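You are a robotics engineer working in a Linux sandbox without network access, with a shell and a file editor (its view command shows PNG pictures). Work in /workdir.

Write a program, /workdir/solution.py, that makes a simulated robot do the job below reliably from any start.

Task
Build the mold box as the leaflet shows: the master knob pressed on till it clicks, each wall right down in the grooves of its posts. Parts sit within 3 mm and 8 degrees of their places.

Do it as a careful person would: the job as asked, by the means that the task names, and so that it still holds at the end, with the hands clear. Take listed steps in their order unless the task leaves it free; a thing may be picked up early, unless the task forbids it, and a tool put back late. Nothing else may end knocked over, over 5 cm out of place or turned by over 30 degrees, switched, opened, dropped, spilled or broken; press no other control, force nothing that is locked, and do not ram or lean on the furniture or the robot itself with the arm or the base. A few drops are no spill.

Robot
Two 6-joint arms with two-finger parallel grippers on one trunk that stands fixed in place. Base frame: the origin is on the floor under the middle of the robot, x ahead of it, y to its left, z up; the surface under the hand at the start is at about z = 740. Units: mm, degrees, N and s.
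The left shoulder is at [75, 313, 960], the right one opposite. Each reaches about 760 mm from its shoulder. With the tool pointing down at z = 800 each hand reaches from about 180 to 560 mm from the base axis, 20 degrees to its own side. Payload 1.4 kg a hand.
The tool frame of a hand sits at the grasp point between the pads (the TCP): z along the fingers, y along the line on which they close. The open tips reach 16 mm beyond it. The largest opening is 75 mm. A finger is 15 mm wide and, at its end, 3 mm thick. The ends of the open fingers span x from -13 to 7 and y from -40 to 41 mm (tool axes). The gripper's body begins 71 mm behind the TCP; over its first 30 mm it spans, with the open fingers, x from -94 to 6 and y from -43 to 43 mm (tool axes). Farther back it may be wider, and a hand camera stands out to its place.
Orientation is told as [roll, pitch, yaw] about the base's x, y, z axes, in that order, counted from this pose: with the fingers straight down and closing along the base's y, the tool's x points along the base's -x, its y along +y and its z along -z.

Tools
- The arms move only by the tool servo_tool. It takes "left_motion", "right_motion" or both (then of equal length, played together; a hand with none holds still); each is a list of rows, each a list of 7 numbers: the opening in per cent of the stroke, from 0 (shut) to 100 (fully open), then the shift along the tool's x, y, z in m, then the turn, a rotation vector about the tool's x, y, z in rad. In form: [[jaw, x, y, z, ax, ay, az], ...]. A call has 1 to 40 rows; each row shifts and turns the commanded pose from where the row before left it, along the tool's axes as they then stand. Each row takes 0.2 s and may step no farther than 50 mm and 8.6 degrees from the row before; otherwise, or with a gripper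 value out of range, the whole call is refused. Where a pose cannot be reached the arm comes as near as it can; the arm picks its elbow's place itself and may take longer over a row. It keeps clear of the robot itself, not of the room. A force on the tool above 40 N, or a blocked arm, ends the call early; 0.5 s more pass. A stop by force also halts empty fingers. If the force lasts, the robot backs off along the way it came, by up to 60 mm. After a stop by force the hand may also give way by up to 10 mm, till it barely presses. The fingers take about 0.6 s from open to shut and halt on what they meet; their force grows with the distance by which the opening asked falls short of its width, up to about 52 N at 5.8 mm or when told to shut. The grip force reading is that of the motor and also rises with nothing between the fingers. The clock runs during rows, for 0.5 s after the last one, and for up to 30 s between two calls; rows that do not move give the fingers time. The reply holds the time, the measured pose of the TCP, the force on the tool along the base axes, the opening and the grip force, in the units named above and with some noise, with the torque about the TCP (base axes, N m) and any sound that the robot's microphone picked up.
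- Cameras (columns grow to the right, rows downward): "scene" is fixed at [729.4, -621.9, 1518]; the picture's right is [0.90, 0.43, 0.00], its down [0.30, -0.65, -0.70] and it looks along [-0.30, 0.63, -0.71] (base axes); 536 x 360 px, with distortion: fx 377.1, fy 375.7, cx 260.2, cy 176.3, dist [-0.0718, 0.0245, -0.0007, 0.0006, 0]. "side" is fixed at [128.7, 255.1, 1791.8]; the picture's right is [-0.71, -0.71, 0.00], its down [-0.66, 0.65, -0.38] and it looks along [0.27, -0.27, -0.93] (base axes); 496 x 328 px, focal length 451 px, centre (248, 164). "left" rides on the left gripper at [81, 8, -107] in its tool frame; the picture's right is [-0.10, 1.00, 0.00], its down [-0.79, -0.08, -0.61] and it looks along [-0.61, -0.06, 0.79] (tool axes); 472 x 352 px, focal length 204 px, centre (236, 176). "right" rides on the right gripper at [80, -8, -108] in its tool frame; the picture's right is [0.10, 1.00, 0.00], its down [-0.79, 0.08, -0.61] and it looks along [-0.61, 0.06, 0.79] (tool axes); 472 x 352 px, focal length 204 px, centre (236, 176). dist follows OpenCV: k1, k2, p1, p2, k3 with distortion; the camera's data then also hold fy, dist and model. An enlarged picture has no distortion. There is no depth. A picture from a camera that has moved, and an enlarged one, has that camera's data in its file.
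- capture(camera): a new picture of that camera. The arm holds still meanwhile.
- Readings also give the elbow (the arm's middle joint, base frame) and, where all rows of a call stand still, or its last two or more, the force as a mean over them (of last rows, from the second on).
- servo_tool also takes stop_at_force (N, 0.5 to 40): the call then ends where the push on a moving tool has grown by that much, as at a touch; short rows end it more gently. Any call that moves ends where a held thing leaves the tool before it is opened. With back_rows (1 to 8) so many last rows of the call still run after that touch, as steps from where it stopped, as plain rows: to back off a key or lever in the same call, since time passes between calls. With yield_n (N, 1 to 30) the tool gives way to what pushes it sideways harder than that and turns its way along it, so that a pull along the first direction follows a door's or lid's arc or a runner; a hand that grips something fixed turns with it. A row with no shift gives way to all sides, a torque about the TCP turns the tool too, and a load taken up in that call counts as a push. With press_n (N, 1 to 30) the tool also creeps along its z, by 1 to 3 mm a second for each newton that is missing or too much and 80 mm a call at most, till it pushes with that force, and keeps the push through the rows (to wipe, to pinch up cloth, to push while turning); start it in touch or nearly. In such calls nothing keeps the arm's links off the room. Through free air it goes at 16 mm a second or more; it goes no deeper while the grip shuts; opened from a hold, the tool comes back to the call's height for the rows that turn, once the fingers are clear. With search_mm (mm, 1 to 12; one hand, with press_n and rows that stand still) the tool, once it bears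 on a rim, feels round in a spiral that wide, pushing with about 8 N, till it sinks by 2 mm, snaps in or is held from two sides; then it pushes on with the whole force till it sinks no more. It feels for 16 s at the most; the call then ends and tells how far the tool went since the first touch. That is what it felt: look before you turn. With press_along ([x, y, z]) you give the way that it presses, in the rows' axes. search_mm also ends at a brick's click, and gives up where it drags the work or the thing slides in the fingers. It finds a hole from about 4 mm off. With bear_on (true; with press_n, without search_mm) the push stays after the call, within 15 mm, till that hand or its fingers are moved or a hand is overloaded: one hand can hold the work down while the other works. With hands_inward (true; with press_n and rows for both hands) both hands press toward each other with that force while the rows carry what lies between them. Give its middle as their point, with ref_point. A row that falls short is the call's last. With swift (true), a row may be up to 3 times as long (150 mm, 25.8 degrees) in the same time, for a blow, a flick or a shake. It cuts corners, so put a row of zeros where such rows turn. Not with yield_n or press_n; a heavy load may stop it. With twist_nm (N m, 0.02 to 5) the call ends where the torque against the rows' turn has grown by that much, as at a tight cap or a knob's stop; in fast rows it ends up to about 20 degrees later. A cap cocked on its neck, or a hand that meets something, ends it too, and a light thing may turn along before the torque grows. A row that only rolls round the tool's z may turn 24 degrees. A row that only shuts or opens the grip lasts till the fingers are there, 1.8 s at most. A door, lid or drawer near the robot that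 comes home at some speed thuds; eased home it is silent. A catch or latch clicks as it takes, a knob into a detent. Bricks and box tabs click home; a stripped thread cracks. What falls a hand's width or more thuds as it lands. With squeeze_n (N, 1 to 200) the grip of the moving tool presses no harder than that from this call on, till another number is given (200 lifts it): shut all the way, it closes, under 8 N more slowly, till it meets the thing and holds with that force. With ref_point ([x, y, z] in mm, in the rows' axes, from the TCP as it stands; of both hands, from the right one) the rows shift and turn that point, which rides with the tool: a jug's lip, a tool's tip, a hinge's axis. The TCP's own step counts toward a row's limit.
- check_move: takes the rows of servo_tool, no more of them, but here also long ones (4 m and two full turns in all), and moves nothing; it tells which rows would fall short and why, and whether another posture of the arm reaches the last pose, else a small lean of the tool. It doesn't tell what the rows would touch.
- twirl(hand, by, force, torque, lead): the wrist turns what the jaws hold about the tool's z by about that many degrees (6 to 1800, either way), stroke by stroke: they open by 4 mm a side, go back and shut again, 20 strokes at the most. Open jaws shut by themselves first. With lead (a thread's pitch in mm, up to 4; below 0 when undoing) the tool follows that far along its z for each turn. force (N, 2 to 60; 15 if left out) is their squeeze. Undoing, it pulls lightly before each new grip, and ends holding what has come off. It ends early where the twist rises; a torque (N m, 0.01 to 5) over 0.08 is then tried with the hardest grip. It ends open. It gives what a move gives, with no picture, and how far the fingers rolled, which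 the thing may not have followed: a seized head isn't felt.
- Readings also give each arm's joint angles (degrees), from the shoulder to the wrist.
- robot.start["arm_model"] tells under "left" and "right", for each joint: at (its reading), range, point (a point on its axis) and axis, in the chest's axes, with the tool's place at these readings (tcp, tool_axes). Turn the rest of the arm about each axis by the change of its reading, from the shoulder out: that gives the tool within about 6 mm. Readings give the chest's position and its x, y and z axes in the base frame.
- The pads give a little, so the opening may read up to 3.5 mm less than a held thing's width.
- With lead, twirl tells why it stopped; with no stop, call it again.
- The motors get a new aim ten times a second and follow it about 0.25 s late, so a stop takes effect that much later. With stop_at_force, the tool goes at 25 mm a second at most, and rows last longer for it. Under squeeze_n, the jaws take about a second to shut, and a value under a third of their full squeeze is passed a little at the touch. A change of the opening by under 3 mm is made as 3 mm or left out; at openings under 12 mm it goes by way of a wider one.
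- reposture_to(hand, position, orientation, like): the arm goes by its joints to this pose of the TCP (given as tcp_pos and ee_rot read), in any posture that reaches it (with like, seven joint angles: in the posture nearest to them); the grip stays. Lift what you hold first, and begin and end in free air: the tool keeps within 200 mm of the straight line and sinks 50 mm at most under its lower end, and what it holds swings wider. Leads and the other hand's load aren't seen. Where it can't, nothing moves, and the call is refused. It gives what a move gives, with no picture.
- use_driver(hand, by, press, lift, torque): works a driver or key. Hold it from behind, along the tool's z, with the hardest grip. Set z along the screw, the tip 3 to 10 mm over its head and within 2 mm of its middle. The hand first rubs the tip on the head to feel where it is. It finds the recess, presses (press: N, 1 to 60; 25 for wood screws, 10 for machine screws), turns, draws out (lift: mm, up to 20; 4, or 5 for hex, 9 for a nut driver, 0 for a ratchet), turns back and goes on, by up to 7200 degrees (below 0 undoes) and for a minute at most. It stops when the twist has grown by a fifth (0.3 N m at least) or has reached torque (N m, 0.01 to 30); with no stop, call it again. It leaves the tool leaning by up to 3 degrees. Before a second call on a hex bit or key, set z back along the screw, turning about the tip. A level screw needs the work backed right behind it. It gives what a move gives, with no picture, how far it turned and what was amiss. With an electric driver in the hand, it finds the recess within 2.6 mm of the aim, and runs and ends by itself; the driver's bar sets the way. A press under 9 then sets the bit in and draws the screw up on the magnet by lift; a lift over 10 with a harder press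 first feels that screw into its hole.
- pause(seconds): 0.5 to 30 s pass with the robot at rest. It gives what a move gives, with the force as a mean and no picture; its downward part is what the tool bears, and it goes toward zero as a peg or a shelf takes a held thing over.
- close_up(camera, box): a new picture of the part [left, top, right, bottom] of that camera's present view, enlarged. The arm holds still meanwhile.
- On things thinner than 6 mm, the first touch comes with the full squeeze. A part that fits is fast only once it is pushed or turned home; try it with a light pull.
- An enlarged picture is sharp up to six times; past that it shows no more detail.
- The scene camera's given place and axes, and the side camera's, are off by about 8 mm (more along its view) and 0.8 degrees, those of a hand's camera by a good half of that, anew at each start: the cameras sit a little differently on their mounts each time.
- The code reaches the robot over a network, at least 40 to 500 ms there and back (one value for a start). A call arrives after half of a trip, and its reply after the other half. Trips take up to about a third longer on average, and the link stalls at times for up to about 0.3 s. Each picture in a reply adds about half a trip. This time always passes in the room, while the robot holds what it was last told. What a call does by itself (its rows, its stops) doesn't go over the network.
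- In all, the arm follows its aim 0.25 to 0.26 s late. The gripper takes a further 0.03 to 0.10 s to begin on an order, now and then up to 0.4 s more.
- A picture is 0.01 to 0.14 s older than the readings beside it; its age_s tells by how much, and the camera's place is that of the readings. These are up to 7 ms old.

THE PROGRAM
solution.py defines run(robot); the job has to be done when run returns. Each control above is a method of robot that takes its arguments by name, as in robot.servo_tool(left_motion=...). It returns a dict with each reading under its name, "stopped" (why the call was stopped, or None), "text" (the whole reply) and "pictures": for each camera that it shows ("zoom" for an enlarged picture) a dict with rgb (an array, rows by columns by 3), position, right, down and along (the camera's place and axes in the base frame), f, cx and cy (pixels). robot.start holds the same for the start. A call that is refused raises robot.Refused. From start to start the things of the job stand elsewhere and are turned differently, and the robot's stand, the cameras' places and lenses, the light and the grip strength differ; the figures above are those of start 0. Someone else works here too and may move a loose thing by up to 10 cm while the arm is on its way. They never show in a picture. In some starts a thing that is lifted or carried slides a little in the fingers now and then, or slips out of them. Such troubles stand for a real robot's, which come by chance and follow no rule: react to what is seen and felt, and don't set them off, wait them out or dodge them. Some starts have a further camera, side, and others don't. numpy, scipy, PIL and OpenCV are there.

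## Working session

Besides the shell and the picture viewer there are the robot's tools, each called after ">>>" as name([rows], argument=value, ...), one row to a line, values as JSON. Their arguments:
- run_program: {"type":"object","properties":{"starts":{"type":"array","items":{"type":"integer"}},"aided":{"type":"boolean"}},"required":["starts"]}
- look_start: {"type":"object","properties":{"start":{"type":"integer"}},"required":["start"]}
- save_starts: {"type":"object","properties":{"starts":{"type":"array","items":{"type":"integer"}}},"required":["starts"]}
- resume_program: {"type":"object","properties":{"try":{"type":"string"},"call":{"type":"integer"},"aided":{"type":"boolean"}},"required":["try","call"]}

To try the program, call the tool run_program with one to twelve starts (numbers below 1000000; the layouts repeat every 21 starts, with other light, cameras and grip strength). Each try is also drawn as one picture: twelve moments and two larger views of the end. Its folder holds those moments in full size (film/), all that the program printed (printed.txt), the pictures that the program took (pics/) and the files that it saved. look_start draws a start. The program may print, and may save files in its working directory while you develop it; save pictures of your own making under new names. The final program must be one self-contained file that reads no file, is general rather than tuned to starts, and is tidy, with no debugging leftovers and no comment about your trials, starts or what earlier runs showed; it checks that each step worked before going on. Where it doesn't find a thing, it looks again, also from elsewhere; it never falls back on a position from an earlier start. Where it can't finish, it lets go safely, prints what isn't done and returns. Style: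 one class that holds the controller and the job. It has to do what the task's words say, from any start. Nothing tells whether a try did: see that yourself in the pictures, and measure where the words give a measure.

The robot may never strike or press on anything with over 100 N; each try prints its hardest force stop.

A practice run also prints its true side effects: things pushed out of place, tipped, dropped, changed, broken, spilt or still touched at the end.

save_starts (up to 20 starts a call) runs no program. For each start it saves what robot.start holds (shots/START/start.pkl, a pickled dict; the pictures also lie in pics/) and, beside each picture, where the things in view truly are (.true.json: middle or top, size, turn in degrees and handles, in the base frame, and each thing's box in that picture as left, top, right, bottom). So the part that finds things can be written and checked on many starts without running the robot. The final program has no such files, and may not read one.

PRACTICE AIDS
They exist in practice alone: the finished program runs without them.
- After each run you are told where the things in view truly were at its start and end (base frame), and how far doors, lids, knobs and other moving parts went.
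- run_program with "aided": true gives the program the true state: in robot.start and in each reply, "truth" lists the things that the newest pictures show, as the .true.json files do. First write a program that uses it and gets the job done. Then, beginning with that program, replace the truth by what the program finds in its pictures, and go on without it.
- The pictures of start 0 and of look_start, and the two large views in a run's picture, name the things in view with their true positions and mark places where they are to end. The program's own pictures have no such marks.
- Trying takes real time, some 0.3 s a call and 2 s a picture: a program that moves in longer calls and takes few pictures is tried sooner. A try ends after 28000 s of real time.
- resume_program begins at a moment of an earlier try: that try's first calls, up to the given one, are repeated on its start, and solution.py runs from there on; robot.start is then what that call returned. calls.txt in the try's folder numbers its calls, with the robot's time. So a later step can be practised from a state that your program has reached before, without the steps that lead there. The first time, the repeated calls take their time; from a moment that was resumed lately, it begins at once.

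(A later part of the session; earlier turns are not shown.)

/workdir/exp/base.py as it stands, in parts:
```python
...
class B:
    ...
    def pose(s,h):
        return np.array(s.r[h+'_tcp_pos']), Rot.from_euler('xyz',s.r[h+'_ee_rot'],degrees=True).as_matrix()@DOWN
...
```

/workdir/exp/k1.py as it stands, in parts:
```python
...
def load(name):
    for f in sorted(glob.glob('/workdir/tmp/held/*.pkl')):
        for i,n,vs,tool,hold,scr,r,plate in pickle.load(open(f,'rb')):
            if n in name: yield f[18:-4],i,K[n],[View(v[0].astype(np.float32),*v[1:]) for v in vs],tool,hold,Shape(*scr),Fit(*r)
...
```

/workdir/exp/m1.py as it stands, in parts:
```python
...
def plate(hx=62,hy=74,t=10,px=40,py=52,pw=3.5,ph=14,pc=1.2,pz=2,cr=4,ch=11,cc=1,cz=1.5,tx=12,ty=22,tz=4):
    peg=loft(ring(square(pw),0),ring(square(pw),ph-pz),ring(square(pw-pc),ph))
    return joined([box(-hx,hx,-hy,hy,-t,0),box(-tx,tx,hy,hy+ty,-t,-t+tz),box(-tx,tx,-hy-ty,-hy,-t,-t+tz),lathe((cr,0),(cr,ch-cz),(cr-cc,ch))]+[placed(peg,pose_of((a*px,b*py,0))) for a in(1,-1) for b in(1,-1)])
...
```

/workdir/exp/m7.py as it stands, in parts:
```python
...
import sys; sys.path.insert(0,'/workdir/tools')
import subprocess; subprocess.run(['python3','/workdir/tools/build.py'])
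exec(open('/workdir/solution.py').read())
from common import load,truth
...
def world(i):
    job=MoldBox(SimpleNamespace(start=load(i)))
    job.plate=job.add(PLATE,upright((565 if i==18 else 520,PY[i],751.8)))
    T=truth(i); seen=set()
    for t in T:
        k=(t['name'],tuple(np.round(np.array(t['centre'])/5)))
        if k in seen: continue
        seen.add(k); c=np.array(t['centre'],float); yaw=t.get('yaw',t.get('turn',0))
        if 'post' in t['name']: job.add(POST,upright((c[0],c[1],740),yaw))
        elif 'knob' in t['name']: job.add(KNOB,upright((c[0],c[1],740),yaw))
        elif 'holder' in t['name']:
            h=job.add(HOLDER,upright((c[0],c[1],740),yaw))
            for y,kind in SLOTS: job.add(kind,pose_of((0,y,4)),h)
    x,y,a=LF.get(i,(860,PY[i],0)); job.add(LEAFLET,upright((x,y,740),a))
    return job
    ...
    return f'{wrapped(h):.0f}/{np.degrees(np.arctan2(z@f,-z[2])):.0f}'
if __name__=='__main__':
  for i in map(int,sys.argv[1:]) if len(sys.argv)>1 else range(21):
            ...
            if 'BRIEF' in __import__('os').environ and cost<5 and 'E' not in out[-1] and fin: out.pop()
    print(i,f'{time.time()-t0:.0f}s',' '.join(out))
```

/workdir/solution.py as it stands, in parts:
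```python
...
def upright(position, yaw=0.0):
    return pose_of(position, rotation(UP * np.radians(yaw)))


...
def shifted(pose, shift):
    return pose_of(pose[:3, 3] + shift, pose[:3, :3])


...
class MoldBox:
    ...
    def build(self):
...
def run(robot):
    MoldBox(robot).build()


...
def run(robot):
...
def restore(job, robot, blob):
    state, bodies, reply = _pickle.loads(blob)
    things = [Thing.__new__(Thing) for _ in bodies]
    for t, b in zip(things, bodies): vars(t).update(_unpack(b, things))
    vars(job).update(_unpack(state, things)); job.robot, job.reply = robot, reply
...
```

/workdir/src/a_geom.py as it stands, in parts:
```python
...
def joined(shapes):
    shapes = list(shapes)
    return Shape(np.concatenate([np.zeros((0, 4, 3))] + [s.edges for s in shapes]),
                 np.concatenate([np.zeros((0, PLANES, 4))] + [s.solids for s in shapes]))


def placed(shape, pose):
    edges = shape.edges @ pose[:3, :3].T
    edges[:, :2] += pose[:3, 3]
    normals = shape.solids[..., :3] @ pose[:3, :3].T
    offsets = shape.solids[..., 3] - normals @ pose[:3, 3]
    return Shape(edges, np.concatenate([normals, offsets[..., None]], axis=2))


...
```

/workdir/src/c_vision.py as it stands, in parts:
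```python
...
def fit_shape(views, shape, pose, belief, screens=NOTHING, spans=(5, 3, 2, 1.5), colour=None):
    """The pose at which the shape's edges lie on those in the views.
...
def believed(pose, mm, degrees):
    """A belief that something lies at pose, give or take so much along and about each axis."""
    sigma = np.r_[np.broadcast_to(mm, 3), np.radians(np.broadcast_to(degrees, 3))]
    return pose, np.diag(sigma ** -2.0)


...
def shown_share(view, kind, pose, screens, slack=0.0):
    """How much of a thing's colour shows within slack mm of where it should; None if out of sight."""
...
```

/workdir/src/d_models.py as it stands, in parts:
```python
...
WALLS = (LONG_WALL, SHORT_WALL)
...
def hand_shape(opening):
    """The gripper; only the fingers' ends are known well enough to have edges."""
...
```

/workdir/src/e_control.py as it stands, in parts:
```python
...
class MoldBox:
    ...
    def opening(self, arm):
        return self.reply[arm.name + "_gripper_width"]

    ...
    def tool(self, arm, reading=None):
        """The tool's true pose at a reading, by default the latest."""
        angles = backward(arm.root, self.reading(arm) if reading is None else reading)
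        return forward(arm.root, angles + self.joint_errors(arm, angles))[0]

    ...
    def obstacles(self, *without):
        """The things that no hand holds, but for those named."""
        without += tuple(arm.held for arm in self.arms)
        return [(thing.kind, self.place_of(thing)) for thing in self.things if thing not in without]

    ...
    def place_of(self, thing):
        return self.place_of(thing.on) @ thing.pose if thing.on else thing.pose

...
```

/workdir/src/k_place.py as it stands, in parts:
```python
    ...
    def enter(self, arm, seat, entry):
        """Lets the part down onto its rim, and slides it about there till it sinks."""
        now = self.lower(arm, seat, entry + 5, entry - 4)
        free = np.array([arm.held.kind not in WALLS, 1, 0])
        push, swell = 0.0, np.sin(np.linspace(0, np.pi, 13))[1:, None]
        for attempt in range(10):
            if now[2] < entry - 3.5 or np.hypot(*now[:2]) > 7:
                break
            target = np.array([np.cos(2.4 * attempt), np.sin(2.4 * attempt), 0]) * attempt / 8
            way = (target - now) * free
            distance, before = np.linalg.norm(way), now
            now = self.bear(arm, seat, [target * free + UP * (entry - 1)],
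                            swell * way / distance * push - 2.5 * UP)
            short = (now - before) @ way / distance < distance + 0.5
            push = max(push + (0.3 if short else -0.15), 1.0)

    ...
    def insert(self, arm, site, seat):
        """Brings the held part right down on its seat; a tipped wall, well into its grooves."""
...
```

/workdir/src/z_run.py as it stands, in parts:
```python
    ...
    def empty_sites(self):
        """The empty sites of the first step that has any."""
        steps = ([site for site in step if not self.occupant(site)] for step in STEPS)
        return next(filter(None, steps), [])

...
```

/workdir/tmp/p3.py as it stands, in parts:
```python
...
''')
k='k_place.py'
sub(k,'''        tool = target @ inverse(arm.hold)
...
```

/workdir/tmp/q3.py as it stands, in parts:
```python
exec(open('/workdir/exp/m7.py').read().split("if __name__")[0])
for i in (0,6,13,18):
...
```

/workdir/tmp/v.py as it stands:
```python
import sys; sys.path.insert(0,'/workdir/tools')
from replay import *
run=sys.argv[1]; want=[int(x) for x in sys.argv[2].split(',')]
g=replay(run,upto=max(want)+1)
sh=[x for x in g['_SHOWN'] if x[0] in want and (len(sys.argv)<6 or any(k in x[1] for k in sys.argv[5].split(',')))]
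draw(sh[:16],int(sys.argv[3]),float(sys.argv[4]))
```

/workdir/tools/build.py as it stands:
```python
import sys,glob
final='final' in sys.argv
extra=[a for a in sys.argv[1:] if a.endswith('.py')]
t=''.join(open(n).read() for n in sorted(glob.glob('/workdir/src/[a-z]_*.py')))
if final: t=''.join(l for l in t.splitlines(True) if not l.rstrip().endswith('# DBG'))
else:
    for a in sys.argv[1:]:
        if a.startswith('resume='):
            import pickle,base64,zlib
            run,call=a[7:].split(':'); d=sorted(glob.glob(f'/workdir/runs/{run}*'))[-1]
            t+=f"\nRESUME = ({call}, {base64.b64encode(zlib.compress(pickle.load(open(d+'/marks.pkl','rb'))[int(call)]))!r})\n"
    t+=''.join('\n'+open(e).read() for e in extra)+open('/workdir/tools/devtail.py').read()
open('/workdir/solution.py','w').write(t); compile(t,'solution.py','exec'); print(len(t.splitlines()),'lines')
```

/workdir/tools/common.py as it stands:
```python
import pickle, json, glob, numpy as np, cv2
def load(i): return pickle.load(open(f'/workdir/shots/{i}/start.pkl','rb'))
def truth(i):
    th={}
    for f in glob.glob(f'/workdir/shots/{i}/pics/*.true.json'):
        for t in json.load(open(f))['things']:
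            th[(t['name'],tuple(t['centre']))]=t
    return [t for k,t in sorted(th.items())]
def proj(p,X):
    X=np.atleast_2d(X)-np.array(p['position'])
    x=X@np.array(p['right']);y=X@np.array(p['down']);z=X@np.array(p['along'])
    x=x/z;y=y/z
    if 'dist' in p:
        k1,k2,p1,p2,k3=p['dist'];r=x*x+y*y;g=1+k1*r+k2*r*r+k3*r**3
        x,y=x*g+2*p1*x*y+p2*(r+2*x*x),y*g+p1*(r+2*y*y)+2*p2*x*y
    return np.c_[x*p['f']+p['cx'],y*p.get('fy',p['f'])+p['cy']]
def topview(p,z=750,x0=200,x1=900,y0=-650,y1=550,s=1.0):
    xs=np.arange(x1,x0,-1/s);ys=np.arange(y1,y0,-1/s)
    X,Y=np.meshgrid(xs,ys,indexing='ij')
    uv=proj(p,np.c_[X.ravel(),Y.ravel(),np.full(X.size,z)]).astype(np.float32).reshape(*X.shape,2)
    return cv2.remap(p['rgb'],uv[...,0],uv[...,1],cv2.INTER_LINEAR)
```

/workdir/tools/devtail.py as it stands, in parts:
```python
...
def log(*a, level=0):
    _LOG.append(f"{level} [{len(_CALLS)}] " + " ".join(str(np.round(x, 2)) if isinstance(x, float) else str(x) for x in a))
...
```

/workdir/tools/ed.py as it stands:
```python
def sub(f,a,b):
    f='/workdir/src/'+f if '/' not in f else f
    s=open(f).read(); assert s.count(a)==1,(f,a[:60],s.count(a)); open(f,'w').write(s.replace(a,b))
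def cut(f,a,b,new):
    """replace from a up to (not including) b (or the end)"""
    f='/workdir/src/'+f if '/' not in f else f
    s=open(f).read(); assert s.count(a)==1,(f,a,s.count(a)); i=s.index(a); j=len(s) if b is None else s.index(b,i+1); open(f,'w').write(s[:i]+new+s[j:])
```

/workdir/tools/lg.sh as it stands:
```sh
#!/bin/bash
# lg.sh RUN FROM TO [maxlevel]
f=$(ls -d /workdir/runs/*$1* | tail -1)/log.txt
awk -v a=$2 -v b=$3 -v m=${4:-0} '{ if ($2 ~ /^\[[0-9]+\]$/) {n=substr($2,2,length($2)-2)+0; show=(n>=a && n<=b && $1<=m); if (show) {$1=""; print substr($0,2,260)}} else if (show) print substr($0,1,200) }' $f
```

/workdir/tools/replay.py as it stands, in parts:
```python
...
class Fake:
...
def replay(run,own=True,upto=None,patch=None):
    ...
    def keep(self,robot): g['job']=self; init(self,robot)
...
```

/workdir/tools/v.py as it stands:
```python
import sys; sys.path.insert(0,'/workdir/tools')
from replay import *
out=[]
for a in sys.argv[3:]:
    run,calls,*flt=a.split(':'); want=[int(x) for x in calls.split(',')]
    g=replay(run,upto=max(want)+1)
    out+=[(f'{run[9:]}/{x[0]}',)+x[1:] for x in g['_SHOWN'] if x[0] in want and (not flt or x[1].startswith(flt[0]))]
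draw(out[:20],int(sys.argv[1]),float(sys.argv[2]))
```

View /workdir/tmp/a.png

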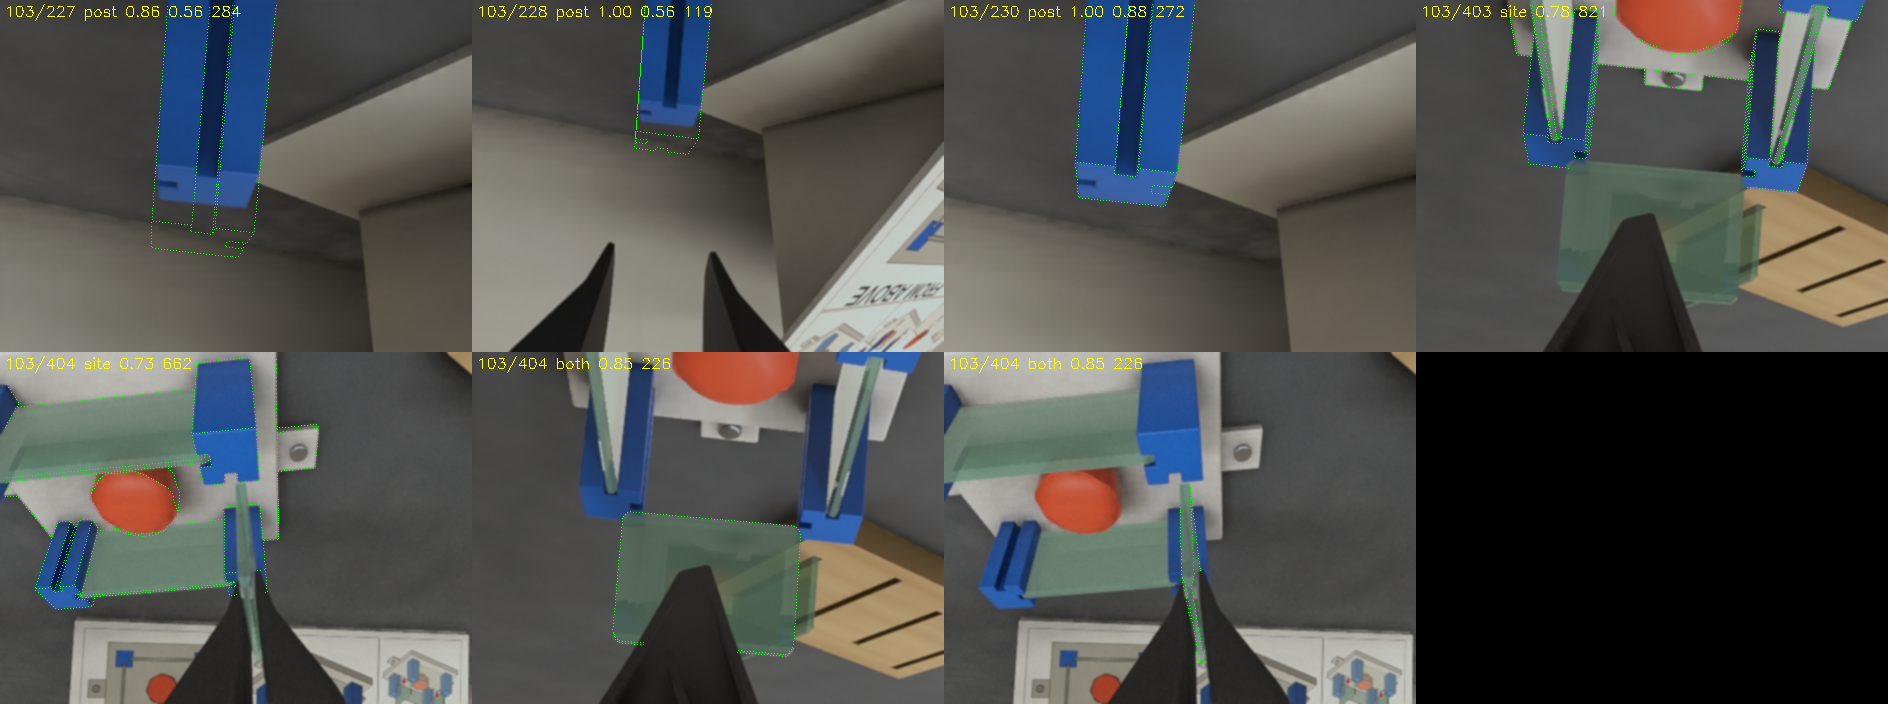

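```bash
cd /workdir && python3 - <<'E'
import sys; sys.path.insert(0,'tools')
from ed import *
sub('k_place.py','''        free = np.array([arm.held.kind not in WALLS, 1, 0])
''','''        free = np.array([arm.held.kind not in WALLS or abs(now[0]) > 1.5, 1, 0])
''')
E
cat > tools/slides.py <<'E'
import sys,glob,re,numpy as np
for r in sys.argv[1:]:
  for f in sorted(glob.glob(f'/workdir/runs/{r}_*/log.txt')):
    kind=None;n=0;o=[]
    for l in open(f):
        if '] goal ' in l: kind=l.split()[3]
        if '] grip ' in l: n=0
        if '] both [' in l:
            v=np.array(l.split('both [')[1].split(']')[0].split(),float); n+=1
            if np.linalg.norm(v[:3])>3 or abs(v[4])>4: o.append(f"{l.split()[1]}{kind}#{n} {v[0]:.0f},{v[2]:.0f},{v[4]:.0f}")
    if o: print(f.split('/')[3],'; '.join(o))
E
python3 tools/slides.py 026 027 028 032 | cut -c1-220; python3 tools/build.py
```

```text
026_start0 [228]None#1 1,3,-2
026_start2 [331]None#1 1,-3,0; [348]None#4 4,3,1; [352]None#5 -4,-3,-1
027_start10 [238]None#4 -1,4,-3
027_start16 [548]None#1 0,3,-4
027_start5 [60]None#1 0,-3,-4; [64]None#2 1,2,5; [68]None#3 -1,-2,-5; [72]None#4 2,2,6; [86]None#5 -1,-2,-6; [125]None#12 -1,-1,-4
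028_start47 [303]short#1 -2,5,-5
028_start61 [233]post#1 9,4,1; [269]post#8 1,-5,1; [297]long#1 1,5,0; [338]long#1 1,6,0
032_start100 [399]short#3 -0,5,-3; [403]short#4 -0,6,-2
032_start102 [283]long#3 3,2,3
032_start106 [83]knob#2 2,-3,1; [93]knob#3 -2,3,-1
032_start107 [242]long#1 2,-3,-0
032_start108 [298]long#4 2,3,1
2020 lines
```

>>> run_program(starts=[126,127,130,110,111,112,113,114,115,116,117,119])

```text
start 126: the program ran to its end; ended at 749 s after 425 calls; force stops 0; side effects: none; picture: runs/033_start126/film.png
truly, at the start (base frame, mm): corner post middle [370.0, -3.0, 765.0], turned 109.0 degrees; corner post middle [462.0, -73.0, 765.0], turned -79.0 degrees; corner post middle [415.0, -132.0, 765.0], turned 91.0 degrees; corner post middle [612.0, -291.0, 765.0], turned 82.0 degrees; long mold wall middle [367.0, 267.0, 769.0], turned -72.0 degrees; short mold wall middle [409.0, 280.0, 769.0], turned -72.0 degrees; long mold wall middle [451.0, 294.0, 769.0], turned -72.0 degrees; short mold wall middle [493.0, 307.0, 769.0], turned -72.0 degrees; master knob middle [618.0, -132.0, 755.0], turned 66.0 degrees; wall holder middle [430.0, 287.0, 748.0], turned -72.0 degrees
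truly, at the end (base frame, mm): corner post middle [479.0, -2.0, 777.0], turned 3.0 degrees; corner post middle [479.0, 102.0, 777.0], turned -90.0 degrees; corner post middle [559.0, 102.0, 777.0], turned -180.0 degrees; corner post middle [559.0, -2.0, 777.0], turned 88.0 degrees; long mold wall middle [479.0, 50.0, 777.0], turned -90.0 degrees; short mold wall middle [519.0, -1.0, 777.0], turned 0.0 degrees; long mold wall middle [559.0, 51.0, 777.0], turned -90.0 degrees; short mold wall middle [520.0, 102.0, 777.0], turned 0.0 degrees; master knob middle [519.0, 50.0, 767.0], turned 92.0 degrees; wall holder middle [430.0, 287.0, 748.0], turned -72.0 degrees
wear [4, 3, 3, 3, 3, 3, 3, 3, 3, 10]
The mold box is built.

start 127: the program ran to its end; ended at 690 s after 431 calls; force stops 0; side effects: none; picture: runs/033_start127/film.png
truly, at the start (base frame, mm): corner post middle [405.0, -132.0, 765.0], turned 66.0 degrees; corner post middle [629.0, -159.0, 765.0], turned 16.0 degrees; corner post middle [466.0, -162.0, 765.0], turned 160.0 degrees; corner post middle [399.0, -267.0, 765.0], turned -5.0 degrees; long mold wall middle [364.0, 223.0, 769.0], turned -78.0 degrees; short mold wall middle [408.0, 232.0, 769.0], turned -78.0 degrees; long mold wall middle [451.0, 241.0, 769.0], turned -78.0 degrees; short mold wall middle [494.0, 250.0, 769.0], turned -78.0 degrees; master knob middle [588.0, -81.0, 755.0], turned -9.0 degrees; wall holder middle [429.0, 236.0, 748.0], turned -78.0 degrees
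truly, at the end (base frame, mm): corner post middle [559.0, 102.0, 777.0], turned 179.0 degrees; corner post middle [479.0, -2.0, 777.0], turned 1.0 degrees; corner post middle [479.0, 102.0, 777.0], turned -90.0 degrees; corner post middle [559.0, -2.0, 777.0], turned 89.0 degrees; long mold wall middle [479.0, 50.0, 777.0], turned -90.0 degrees; short mold wall middle [519.0, -1.0, 777.0], turned 0.0 degrees; long mold wall middle [559.0, 51.0, 777.0], turned -90.0 degrees; short mold wall middle [520.0, 102.0, 777.0], turned 0.0 degrees; master knob middle [519.0, 50.0, 767.0], turned 32.0 degrees; wall holder middle [427.0, 236.0, 748.0], turned -78.0 degrees
wear [4, 3, 3, 3, 3, 3, 3, 3, 3, 10]
The mold box is built.

start 130: the program ran to its end; ended at 887 s after 428 calls; force stops 0; side effects: none; picture: runs/033_start130/film.png
truly, at the start (base frame, mm): corner post middle [503.0, -234.0, 765.0], turned 145.0 degrees; corner post middle [514.0, -182.0, 765.0], turned 119.0 degrees; corner post middle [404.0, -369.0, 765.0], turned -14.0 degrees; corner post middle [552.0, -335.0, 765.0], turned -27.0 degrees; long mold wall middle [438.0, 235.0, 769.0], turned -101.0 degrees; short mold wall middle [481.0, 226.0, 769.0], turned -101.0 degrees; long mold wall middle [524.0, 217.0, 769.0], turned -101.0 degrees; short mold wall middle [567.0, 209.0, 769.0], turned -101.0 degrees; master knob middle [679.0, -114.0, 755.0], turned -79.0 degrees; wall holder middle [502.0, 222.0, 748.0], turned -101.0 degrees
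truly, at the end (base frame, mm): corner post middle [559.0, -52.0, 777.0], turned 89.0 degrees; corner post middle [559.0, 52.0, 777.0], turned 179.0 degrees; corner post middle [479.0, -52.0, 777.0], turned 2.0 degrees; corner post middle [479.0, 52.0, 777.0], turned -90.0 degrees; long mold wall middle [559.0, 0.0, 777.0], turned -90.0 degrees; short mold wall middle [519.0, -52.0, 777.0], turned 0.0 degrees; long mold wall middle [479.0, 1.0, 777.0], turned -90.0 degrees; short mold wall middle [519.0, 52.0, 777.0], turned 180.0 degrees; master knob middle [519.0, 0.0, 767.0], turned -133.0 degrees; wall holder middle [499.0, 222.0, 748.0], turned -101.0 degrees
wear [4, 3, 3, 3, 3, 3, 3, 3, 3, 10]
The mold box is built.

start 110: the program ran to its end; ended at 676 s after 409 calls; force stops 0; side effects: none; picture: runs/033_start110/film.png
truly, at the start (base frame, mm): corner post middle [423.0, -43.0, 765.0], turned -31.0 degrees; corner post middle [615.0, -154.0, 765.0], turned 42.0 degrees; corner post middle [538.0, -174.0, 765.0], turned -105.0 degrees; corner post middle [526.0, -253.0, 765.0], turned -58.0 degrees; long mold wall middle [378.0, 243.0, 769.0], turned -117.0 degrees; short mold wall middle [417.0, 223.0, 769.0], turned -117.0 degrees; long mold wall middle [457.0, 203.0, 769.0], turned -117.0 degrees; short mold wall middle [496.0, 183.0, 769.0], turned -117.0 degrees; master knob middle [677.0, -100.0, 755.0], turned 162.0 degrees; wall holder middle [437.0, 213.0, 748.0], turned -117.0 degrees
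truly, at the end (base frame, mm): corner post middle [479.0, 52.0, 777.0], turned -89.0 degrees; corner post middle [479.0, -52.0, 777.0], turned 3.0 degrees; corner post middle [559.0, 52.0, 777.0], turned 179.0 degrees; corner post middle [559.0, -52.0, 777.0], turned 89.0 degrees; long mold wall middle [559.0, 0.0, 777.0], turned -90.0 degrees; short mold wall middle [520.0, -51.0, 777.0], turned 180.0 degrees; long mold wall middle [479.0, 0.0, 777.0], turned 90.0 degrees; short mold wall middle [519.0, 52.0, 777.0], turned -180.0 degrees; master knob middle [519.0, 0.0, 767.0], turned 150.0 degrees; wall holder middle [434.0, 214.0, 748.0], turned -117.0 degrees
wear [4, 3, 3, 3, 3, 3, 3, 3, 3, 10]
The mold box is built.

start 111: the program ran to its end; ended at 765 s after 436 calls; force stops 0; side effects: none; picture: runs/033_start111/film.png
truly, at the start (base frame, mm): corner post middle [625.0, -99.0, 765.0], turned -57.0 degrees; corner post middle [494.0, -180.0, 765.0], turned -39.0 degrees; corner post middle [396.0, -274.0, 765.0], turned 88.0 degrees; corner post middle [535.0, -291.0, 765.0], turned -44.0 degrees; long mold wall middle [426.0, 347.0, 769.0], turned -77.0 degrees; short mold wall middle [469.0, 357.0, 769.0], turned -77.0 degrees; long mold wall middle [512.0, 368.0, 769.0], turned -77.0 degrees; short mold wall middle [555.0, 378.0, 769.0], turned -77.0 degrees; master knob middle [513.0, -60.0, 755.0], turned 108.0 degrees; wall holder middle [490.0, 363.0, 748.0], turned -77.0 degrees
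truly, at the end (base frame, mm): corner post middle [479.0, 48.0, 777.0], turned 2.0 degrees; corner post middle [479.0, 152.0, 777.0], turned -90.0 degrees; corner post middle [559.0, 48.0, 777.0], turned 87.0 degrees; corner post middle [559.0, 152.0, 777.0], turned 178.0 degrees; long mold wall middle [559.0, 100.0, 777.0], turned -90.0 degrees; short mold wall middle [519.0, 49.0, 777.0], turned 0.0 degrees; long mold wall middle [479.0, 100.0, 777.0], turned -90.0 degrees; short mold wall middle [519.0, 153.0, 777.0], turned 0.0 degrees; master knob middle [519.0, 100.0, 767.0], turned 108.0 degrees; wall holder middle [490.0, 362.0, 748.0], turned -77.0 degrees
wear [4, 3, 5, 3, 3, 3, 3, 3, 3, 10]
The mold box is built.

start 112: the program ran to its end; ended at 696 s after 415 calls; force stops 0; side effects: none; picture: runs/033_start112/film.png
truly, at the start (base frame, mm): corner post middle [480.0, -86.0, 765.0], turned 37.0 degrees; corner post middle [567.0, -44.0, 765.0], turned 129.0 degrees; corner post middle [370.0, -186.0, 765.0], turned -167.0 degrees; corner post middle [725.0, -150.0, 765.0], turned 24.0 degrees; long mold wall middle [460.0, 278.0, 769.0], turned -58.0 degrees; short mold wall middle [497.0, 301.0, 769.0], turned -58.0 degrees; long mold wall middle [534.0, 324.0, 769.0], turned -58.0 degrees; short mold wall middle [572.0, 347.0, 769.0], turned -58.0 degrees; master knob middle [624.0, -88.0, 755.0], turned -83.0 degrees; wall holder middle [516.0, 313.0, 748.0], turned -58.0 degrees
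truly, at the end (base frame, mm): corner post middle [559.0, 48.0, 777.0], turned 87.0 degrees; corner post middle [559.0, 152.0, 777.0], turned 179.0 degrees; corner post middle [479.0, 152.0, 777.0], turned -91.0 degrees; corner post middle [479.0, 48.0, 777.0], turned 2.0 degrees; long mold wall middle [559.0, 100.0, 777.0], turned -90.0 degrees; short mold wall middle [519.0, 152.0, 777.0], turned 1.0 degrees; long mold wall middle [479.0, 100.0, 777.0], turned -90.0 degrees; short mold wall middle [519.0, 49.0, 777.0], turned 0.0 degrees; master knob middle [519.0, 100.0, 767.0], turned -43.0 degrees; wall holder middle [514.0, 312.0, 748.0], turned -58.0 degrees
wear [7, 3, 3, 3, 3, 3, 3, 3, 3, 10]
The mold box is built.

start 113: the program ran to its end; ended at 839 s after 426 calls; force stops 0; side effects: none; picture: runs/033_start113/film.png
truly, at the start (base frame, mm): corner post middle [361.0, -93.0, 765.0], turned 61.0 degrees; corner post middle [519.0, -148.0, 765.0], turned 131.0 degrees; corner post middle [662.0, -129.0, 765.0], turned 125.0 degrees; corner post middle [460.0, -333.0, 765.0], turned 156.0 degrees; long mold wall middle [422.0, 372.0, 769.0], turned -107.0 degrees; short mold wall middle [464.0, 359.0, 769.0], turned -107.0 degrees; long mold wall middle [506.0, 346.0, 769.0], turned -107.0 degrees; short mold wall middle [548.0, 334.0, 769.0], turned -107.0 degrees; master knob middle [580.0, -136.0, 755.0], turned -41.0 degrees; wall holder middle [485.0, 353.0, 748.0], turned -107.0 degrees
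truly, at the end (base frame, mm): corner post middle [479.0, 48.0, 777.0], turned 3.0 degrees; corner post middle [559.0, 152.0, 777.0], turned 177.0 degrees; corner post middle [559.0, 48.0, 777.0], turned 87.0 degrees; corner post middle [479.0, 152.0, 777.0], turned -90.0 degrees; long mold wall middle [559.0, 100.0, 777.0], turned 91.0 degrees; short mold wall middle [519.0, 153.0, 777.0], turned -180.0 degrees; long mold wall middle [479.0, 100.0, 777.0], turned 90.0 degrees; short mold wall middle [519.0, 48.0, 777.0], turned -180.0 degrees; master knob middle [519.0, 100.0, 767.0], turned -14.0 degrees; wall holder middle [482.0, 354.0, 748.0], turned -106.0 degrees
wear [4, 3, 3, 3, 5, 3, 3, 3, 3, 10]
The mold box is built.

start 114: the program ran to its end; ended at 766 s after 428 calls; force stops 0; side effects: none; picture: runs/033_start114/film.png
truly, at the start (base frame, mm): corner post middle [410.0, -165.0, 765.0], turned -77.0 degrees; corner post middle [457.0, -306.0, 765.0], turned -144.0 degrees; corner post middle [484.0, -260.0, 765.0], turned -148.0 degrees; corner post middle [570.0, -293.0, 765.0], turned 77.0 degrees; long mold wall middle [400.0, 263.0, 769.0], turned -125.0 degrees; short mold wall middle [436.0, 238.0, 769.0], turned -125.0 degrees; long mold wall middle [472.0, 213.0, 769.0], turned -125.0 degrees; short mold wall middle [508.0, 188.0, 769.0], turned -125.0 degrees; master knob middle [670.0, 9.0, 755.0], turned 88.0 degrees; wall holder middle [454.0, 226.0, 748.0], turned -125.0 degrees
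truly, at the end (base frame, mm): corner post middle [479.0, 52.0, 777.0], turned -90.0 degrees; corner post middle [479.0, -52.0, 777.0], turned 1.0 degrees; corner post middle [559.0, 52.0, 777.0], turned 179.0 degrees; corner post middle [559.0, -52.0, 777.0], turned 90.0 degrees; long mold wall middle [559.0, 1.0, 777.0], turned -90.0 degrees; short mold wall middle [519.0, -51.0, 777.0], turned 180.0 degrees; long mold wall middle [479.0, 1.0, 777.0], turned 90.0 degrees; short mold wall middle [519.0, 52.0, 777.0], turned 180.0 degrees; master knob middle [519.0, 0.0, 767.0], turned 92.0 degrees; wall holder middle [452.0, 227.0, 748.0], turned -125.0 degrees
wear [4, 3, 3, 3, 3, 3, 3, 3, 3, 10]
The mold box is built.

start 115: the program ran to its end; ended at 727 s after 415 calls; force stops 0; side effects: none; picture: runs/033_start115/film.png
truly, at the start (base frame, mm): corner post middle [425.0, -145.0, 765.0], turned -117.0 degrees; corner post middle [529.0, -228.0, 765.0], turned 13.0 degrees; corner post middle [629.0, -152.0, 765.0], turned -155.0 degrees; corner post middle [631.0, -304.0, 765.0], turned -117.0 degrees; long mold wall middle [430.0, 366.0, 769.0], turned -126.0 degrees; short mold wall middle [466.0, 340.0, 769.0], turned -126.0 degrees; long mold wall middle [502.0, 315.0, 769.0], turned -126.0 degrees; short mold wall middle [537.0, 289.0, 769.0], turned -126.0 degrees; master knob middle [539.0, -117.0, 755.0], turned -79.0 degrees; wall holder middle [484.0, 328.0, 748.0], turned -126.0 degrees
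truly, at the end (base frame, mm): corner post middle [559.0, 102.0, 777.0], turned -180.0 degrees; corner post middle [559.0, -2.0, 777.0], turned 89.0 degrees; corner post middle [479.0, 102.0, 777.0], turned -91.0 degrees; corner post middle [479.0, -2.0, 777.0], turned 3.0 degrees; long mold wall middle [559.0, 50.0, 777.0], turned 90.0 degrees; short mold wall middle [519.0, -1.0, 777.0], turned 180.0 degrees; long mold wall middle [479.0, 50.0, 777.0], turned 90.0 degrees; short mold wall middle [520.0, 102.0, 777.0], turned -180.0 degrees; master knob middle [519.0, 50.0, 767.0], turned -87.0 degrees; wall holder middle [482.0, 329.0, 748.0], turned -126.0 degrees
wear [4, 3, 3, 3, 3, 3, 3, 3, 3, 10]
The mold box is built.

start 116: the program ran to its end; ended at 666 s after 395 calls; force stops 0; side effects: none; picture: runs/033_start116/film.png
truly, at the start (base frame, mm): corner post middle [442.0, -180.0, 765.0], turned -39.0 degrees; corner post middle [534.0, -251.0, 765.0], turned -80.0 degrees; corner post middle [699.0, -298.0, 765.0], turned 40.0 degrees; corner post middle [541.0, -495.0, 765.0], turned 79.0 degrees; long mold wall middle [412.0, 213.0, 769.0], turned -120.0 degrees; short mold wall middle [450.0, 191.0, 769.0], turned -120.0 degrees; long mold wall middle [488.0, 168.0, 769.0], turned -120.0 degrees; short mold wall middle [525.0, 146.0, 769.0], turned -120.0 degrees; master knob middle [645.0, -185.0, 755.0], turned -27.0 degrees; wall holder middle [469.0, 180.0, 748.0], turned -120.0 degrees
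truly, at the end (base frame, mm): corner post middle [559.0, -102.0, 777.0], turned 87.0 degrees; corner post middle [479.0, 2.0, 777.0], turned -90.0 degrees; corner post middle [479.0, -102.0, 777.0], turned 1.0 degrees; corner post middle [559.0, 2.0, 777.0], turned 177.0 degrees; long mold wall middle [479.0, -50.0, 777.0], turned 90.0 degrees; short mold wall middle [519.0, -101.0, 777.0], turned -180.0 degrees; long mold wall middle [559.0, -50.0, 777.0], turned -90.0 degrees; short mold wall middle [519.0, 2.0, 777.0], turned -180.0 degrees; master knob middle [519.0, -50.0, 767.0], turned 1.0 degrees; wall holder middle [466.0, 180.0, 748.0], turned -120.0 degrees
wear [4, 3, 3, 3, 3, 3, 3, 3, 3, 10]
The mold box is built.

start 117: the program ran to its end; ended at 625 s after 392 calls; force stops 0; side effects: none; picture: runs/033_start117/film.png
truly, at the start (base frame, mm): corner post middle [338.0, -67.0, 765.0], turned 95.0 degrees; corner post middle [554.0, -114.0, 765.0], turned -156.0 degrees; corner post middle [548.0, -322.0, 765.0], turned -179.0 degrees; corner post middle [456.0, -365.0, 765.0], turned 34.0 degrees; long mold wall middle [420.0, 212.0, 769.0], turned -65.0 degrees; short mold wall middle [460.0, 231.0, 769.0], turned -65.0 degrees; long mold wall middle [500.0, 249.0, 769.0], turned -65.0 degrees; short mold wall middle [540.0, 268.0, 769.0], turned -65.0 degrees; master knob middle [569.0, -60.0, 755.0], turned -81.0 degrees; wall holder middle [480.0, 240.0, 748.0], turned -65.0 degrees
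truly, at the end (base frame, mm): corner post middle [559.0, 102.0, 777.0], turned 179.0 degrees; corner post middle [479.0, 102.0, 777.0], turned -90.0 degrees; corner post middle [479.0, -2.0, 777.0], turned 2.0 degrees; corner post middle [559.0, -2.0, 777.0], turned 89.0 degrees; long mold wall middle [559.0, 51.0, 777.0], turned -90.0 degrees; short mold wall middle [519.0, 103.0, 777.0], turned 0.0 degrees; long mold wall middle [479.0, 51.0, 777.0], turned -90.0 degrees; short mold wall middle [519.0, -2.0, 777.0], turned 0.0 degrees; master knob middle [519.0, 50.0, 767.0], turned -103.0 degrees; wall holder middle [479.0, 239.0, 748.0], turned -65.0 degrees
wear [4, 3, 3, 3, 3, 3, 3, 3, 3, 10]
The mold box is built.

start 119: the program ran to its end; ended at 696 s after 396 calls; force stops 0; side effects: none; picture: runs/033_start119/film.png
truly, at the start (base frame, mm): corner post middle [407.0, 29.0, 765.0], turned 140.0 degrees; corner post middle [424.0, -72.0, 765.0], turned -52.0 degrees; corner post middle [586.0, -310.0, 765.0], turned -147.0 degrees; corner post middle [500.0, -298.0, 765.0], turned -18.0 degrees; long mold wall middle [366.0, 217.0, 769.0], turned -90.0 degrees; short mold wall middle [410.0, 217.0, 769.0], turned -90.0 degrees; long mold wall middle [454.0, 216.0, 769.0], turned -90.0 degrees; short mold wall middle [498.0, 216.0, 769.0], turned -90.0 degrees; master knob middle [604.0, -154.0, 755.0], turned 157.0 degrees; wall holder middle [432.0, 216.0, 748.0], turned -90.0 degrees
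truly, at the end (base frame, mm): corner post middle [559.0, 102.0, 777.0], turned 179.0 degrees; corner post middle [479.0, 102.0, 777.0], turned -90.0 degrees; corner post middle [479.0, -2.0, 777.0], turned 2.0 degrees; corner post middle [559.0, -2.0, 777.0], turned 89.0 degrees; long mold wall middle [559.0, 50.0, 777.0], turned -90.0 degrees; short mold wall middle [519.0, 103.0, 777.0], turned 0.0 degrees; long mold wall middle [479.0, 50.0, 777.0], turned -90.0 degrees; short mold wall middle [519.0, -1.0, 777.0], turned 0.0 degrees; master knob middle [519.0, 50.0, 767.0], turned 152.0 degrees; wall holder middle [430.0, 216.0, 748.0], turned -90.0 degrees
wear [4, 3, 3, 3, 3, 3, 3, 3, 3, 10]
The mold box is built.
```

```bash
cd /workdir && cp -r src tmp/src_bak4_12of12 && python3 tools/slides.py 033 | cut -c1-220; tools/lg.sh 032_start100 384 410 | grep -E "both|over|grip|bear|stands" | cut -c1-130; python3 tools/v.py 4 1 032_start100:395,399,403:both 028_start47:303:both
```

```text
033_start112 [303]long#3 2,5,3
033_start126 [277]long#1 0,5,-4
[386] grip 3.1 50.5 [-0.82 0.86 0.38]
[391] both [-0.19 -0.01 0.41 -0.27 0.4 0.27] [-0.01 -0.27 0.27] 0.83 224 2
[391] over [-3.23 0.45 77.16 0.33 -0.01 -0.25]
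[395] both [ 0.27 0.06 -0.2 -0.01 0.16 0.06] [ 0.05 -0.27 0.33] 0.8 223 2
[395] over [-2.25 -1.12 54.15 0.15 0.37 -0.2 ]
[399] both [-0.22 0.06 5.2 -0.09 -3.2 -0.09] [ 0.11 -0.38 0.22] 0.78 230 2
[399] over [ 1.96 -0.91 51.22 -0.09 -3.25 0.16]
[403] both [-0.23 -0.08 5.52 0.16 -2.07 -0.06] [ 0.03 -0.23 0.16] 0.78 239 2
[403] over [ 3.52 -0.85 49.88 -0.23 -2.49 0.05]
[405] bear [ 0. 0. 46.] [0 0 0] [ 0.09 0.14 45.61] [-0.1, 0.7, 1.8]
[407] both [ 0.11 -0.04 -0.3 0.03 -0.14 0.19] [-0.02 -0.2 0.34] 0.81 228 2
[407] over [ 0.13 1.13 46.22 0.4 -0.12 0.22]
[408] bear [ 0. 0. 34.22] [0 0 0] [ 0.64 1.3 35.44] [-0.4, -0.7, 0.5]
[409] bear [ 0. 0. 23.44] [0 0 0] [ 0.55 1.06 24.27] [0.0, -0.2, 0.8]
[410] bear [ 0. 0. 12.27] [0 0 0] [ 0.29 1.33 12.2 ] [0.7, 0.1, 0.4]
replay ended at call 404 of 473
replay ended at call 304 of 399
```

View /workdir/tmp/a.png

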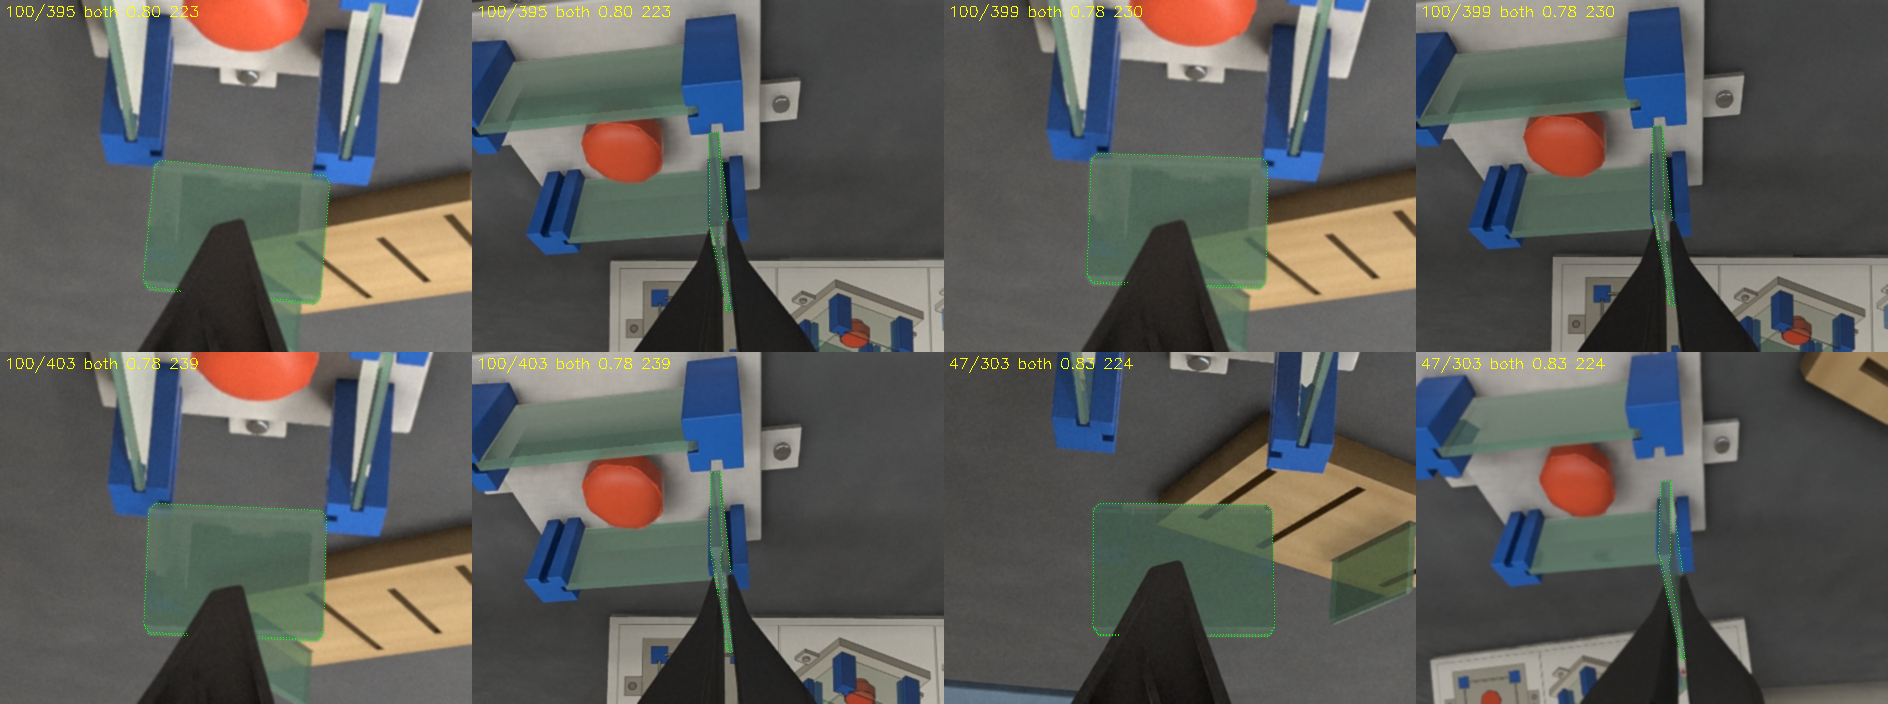

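```bash
cd /workdir && cp solution.py tmp/sol_m8.py && cat > exp/m8.py <<'E'
# offline planning with recorded arm errors and map noise
import sys,glob,pickle
src=open('/workdir/exp/m7.py').read().replace("import subprocess; subprocess.run(['python3','/workdir/tools/build.py'])","").replace('/workdir/solution.py','/workdir/tmp/sol_m8.py')
head,tail=src.split("if __name__=='__main__':")
exec(head)
E=[]
for f in sorted(glob.glob('/workdir/runs/03[2-9]_*/marks.pkl')):
    m=pickle.load(open(f,'rb')); j=SimpleNamespace(); restore(j,None,m[max(m)]); E.append([(a.errors,a.mount) for a in j.arms])
print(len(E),np.degrees(np.std([e[0][:6] for x in E for e in x],axis=0)),np.degrees(np.mean([e[0][:6] for x in E for e in x],axis=0)),flush=True)
rng=np.random.default_rng(0); world0=world
def world(i):
    job=world0(i); e=E[rng.integers(len(E))]
    for a,(err,mount) in zip(job.arms,e): a.errors=err; a.mount=mount
    job.plate.pose=shifted(job.plate.pose,np.r_[rng.normal(0,2,2),0])
    for t in job.things[2:]:
        if not t.on: t.pose=shifted(t.pose,np.r_[rng.normal(0,4,2),0])@upright((0,0,0),rng.normal(0,1))
    return job
exec('if 1:'+tail.replace("' '.join(out))","' '.join(out),flush=True)"))
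E
sed -i 's/^PY={.*/PY={0:50,1:50,2:0,3:-50,4:0,5:0,6:100,7:100,8:100,9:0,10:50,11:-50,12:50,13:-100,14:50,15:50,16:100,17:0,18:50,19:100,20:50}/; s/565 if i==18 else 520/569 if i==18 else 519/' exp/m7.py
(BRIEF=1 OMP_NUM_THREADS=1 nohup python3 exp/m8.py $(for k in 1 2 3 4 5 6 7 8 9 10 11 12; do echo 13 18 19 4 9 15 7; done) > tmp/m8.txt 2>&1 &) ; sleep 100; cat tmp/m8.txt
```

```text
22 [1.   0.47 0.43 1.79 1.37 1.37] [-0.01 -0.79 -1.33  0.49  0.3   0.35]
13 9s sL -92/55~3>0 (15) E-77,-54
18 8s lL -94/60>-90~6 (25) E-30,-76
19 9s pR 19/60>60* (15) E-54,60
4 9s sL 79/20>0 E-52,-34
9 9s kL -47/50>-45 (7) E-55,11
15 8s lL -83/35>-90 E17,-55
7 8s pL -52/35>0 E-51,-4 pR 23/50>0 (5) E-51,-2
13 8s sL -92/55~3>0 (16) E-76,-55
18 8s lL -95/55>-90~6 (22) E-27,-77
19 8s pR 21/60>60* (20) E-62,60
4 8s kR 42/45>-30 E-50,-31 sL 80/15>0 E-51,-45
9 8s kL -47/50>-45 (5)
```

```bash
cd /workdir && cat > tmp/q4.py <<'E'
import sys; sys.path.insert(0,'/workdir/tools')
from replay import *
import pickle
def patch(g):
    M=g['MoldBox']; orig=M.height_seen
    def hs(self,thing):
        ss=self.sight_site; keep={}
        def spy(*a): keep['v']=ss(*a); return keep['v']
        self.sight_site=spy
        h=orig(self,thing); del self.sight_site
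        G=SimpleNamespace(**g); views=list(keep['v'].values())
        def test(kind,seat,without):
            screens = G.joined([G.placed(G.hand_shape(self.opening(arm)), self.tool(arm)) for arm in self.arms]+ [G.placed(k.shape, pose) for k, pose in self.obstacles(without)])
            guesses = [G.shifted(seat, G.UP * z) for z in (0, 4, 8, 12, 18, 25, 32, 40)]
            fit = max((G.fit_shape(views, kind.shape, guess,G.believed(guess, (1, 1, 3), 1.5), screens, (6, 4, 3, 2, 2)) for guess in guesses), key=G.merit_of)
            sh=[G.shown_share(v,kind,fit.pose,screens) for v in views]
            return f"{kind.name[0]} {fit.support:.2f}/{fit.count} z{fit.pose[2,3]-seat[2,3]:.0f} "+','.join('-' if s is None else f'{s:.1f}' for s in sh)
        if thing.kind in G.WALLS or not self.inspected: P.append(test(thing.kind,self.place_of(thing),thing))
        for s in self.empty_sites()[:1]: A.append(test(s.kind,self.plate.pose@s.poses[0],None))
        return h
    M.height_seen=hs
from types import SimpleNamespace
P=[];A=[]
replay(sys.argv[1],patch=patch)
print('present',' | '.join(P)); print('absent',' | '.join(A))
E
python3 tmp/q4.py 033_start117 2>&1 | tail -2; python3 tmp/q4.py 033_start112 2>&1 | tail -2; cat tmp/m8.txt | grep -c . ; grep FAIL tmp/m8.txt
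```

```text
present k 0.80/230 z0 0.9,1.0 | p 0.84/371 z0 1.0,1.0 | p 0.92/425 z0 1.0,1.0 | p 0.91/334 z0 1.0,1.0 | p 0.85/301 z0 1.0,1.0 | l 0.68/190 z0 1.0,0.3 | l 0.72/229 z1 1.0,0.7 | s 0.86/160 z0 0.9,0.5 | s 0.72/183 z1 0.8,0.4 | l 0.66/118 z2 1.0 | l 0.66/113 z3 0.7 | l 0.69/110 z2 0.7 | s 0.91/90 z-0 0.5 | s 0.81/73 z0 0.6
absent p 0.05/221 z40 0.0,- | p 0.19/181 z11 0.0,- | p 0.20/293 z40 0.1,0.0 | p 0.04/26 z40 -,- | l 0.55/69 z1 -,0.0 | l 0.22/223 z1 0.0,0.4 | s 0.22/156 z20 -,0.1 | s 0.17/138 z-0 -,0.3
present k 0.53/262 z1 1.0,1.0 | p 0.93/276 z0 1.0,1.0 | p 0.87/381 z0 1.0,1.0 | p 0.91/308 z0 1.0,1.0 | p 0.90/347 z0 1.0,1.0 | l 0.80/191 z0 0.9,0.9 | l 0.77/232 z1 0.9,0.8 | s 0.84/170 z0 1.0,0.9 | s 0.83/189 z1 1.0,0.8 | l 0.99/122 z1 1.0 | l 0.97/116 z0 0.7 | s 0.91/91 z4 0.9 | s 0.89/91 z4 0.9 | s 0.89/126 z-0 0.5 | s 0.00/0 z0 - | s 0.89/70 z0 0.6
absent p 0.06/114 z40 -,- | p 0.60/10 z40 -,- | p 0.00/0 z0 -,- | p 0.22/156 z11 0.0,- | l 0.47/89 z41 0.0,- | l 0.17/222 z9 0.0,0.4 | s 0.15/127 z5 -,0.1 | s 0.23/175 z12 0.0,0.4
33
```

```bash
cd /workdir && tools/lg.sh 033_start112 385 415 | grep -E "stands short|bear" | cut -c1-140; grep -c "stands" runs/03[23]_*/log.txt | cut -d_ -f2 | tr '\n' ' ' | sed 's#/log.txt##g'; python3 tools/v.py 4 1 033_start112:396,398,406,407,408,409,410,411:left
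```

```text
[391] stands short wall [-0.17 0.14 0.81 -0.47 0.25 0.25] 0.83 189 2
[400] stands short wall [-0.16 0.38 3.88 0.13 -0.69 0.67] 0.91 91 1
[402] stands short wall [-0.14 0.37 3.76 0.13 -0.42 0.68] 0.89 91 1
[407] bear [-0. -0. -1.] [0 0 0] [ 0.87 -0.49 1.34] [1.8, -0.7, 2.6]
[408] bear [0. 0. 1.34] [ 0. -0. -0.] [ 0.7 -0.72 1.41] [-2.6, 0.9, 0.1]
[411] stands short wall [ 0.09 -0.18 -0.06 -0.65 0.1 0.53] 0.89 126 1
[412] stands short wall [0. 0. 0. 0. 0. 0.] 0.0 0 1
[414] stands short wall [ 0.25 0.54 0.13 -0.06 0.18 0.02] 0.89 70 1
start100:18 start102:17 start103:17 start104:23 start105:4 start106:4 start107:19 start108:20 start109:0 start97:21 start110:18 start111:19 start112:20 start113:17 start114:19 start115:20 start116:17 start117:18 start119:19 start126:17 start127:19 start130:17 replay ended at call 412 of 415
```

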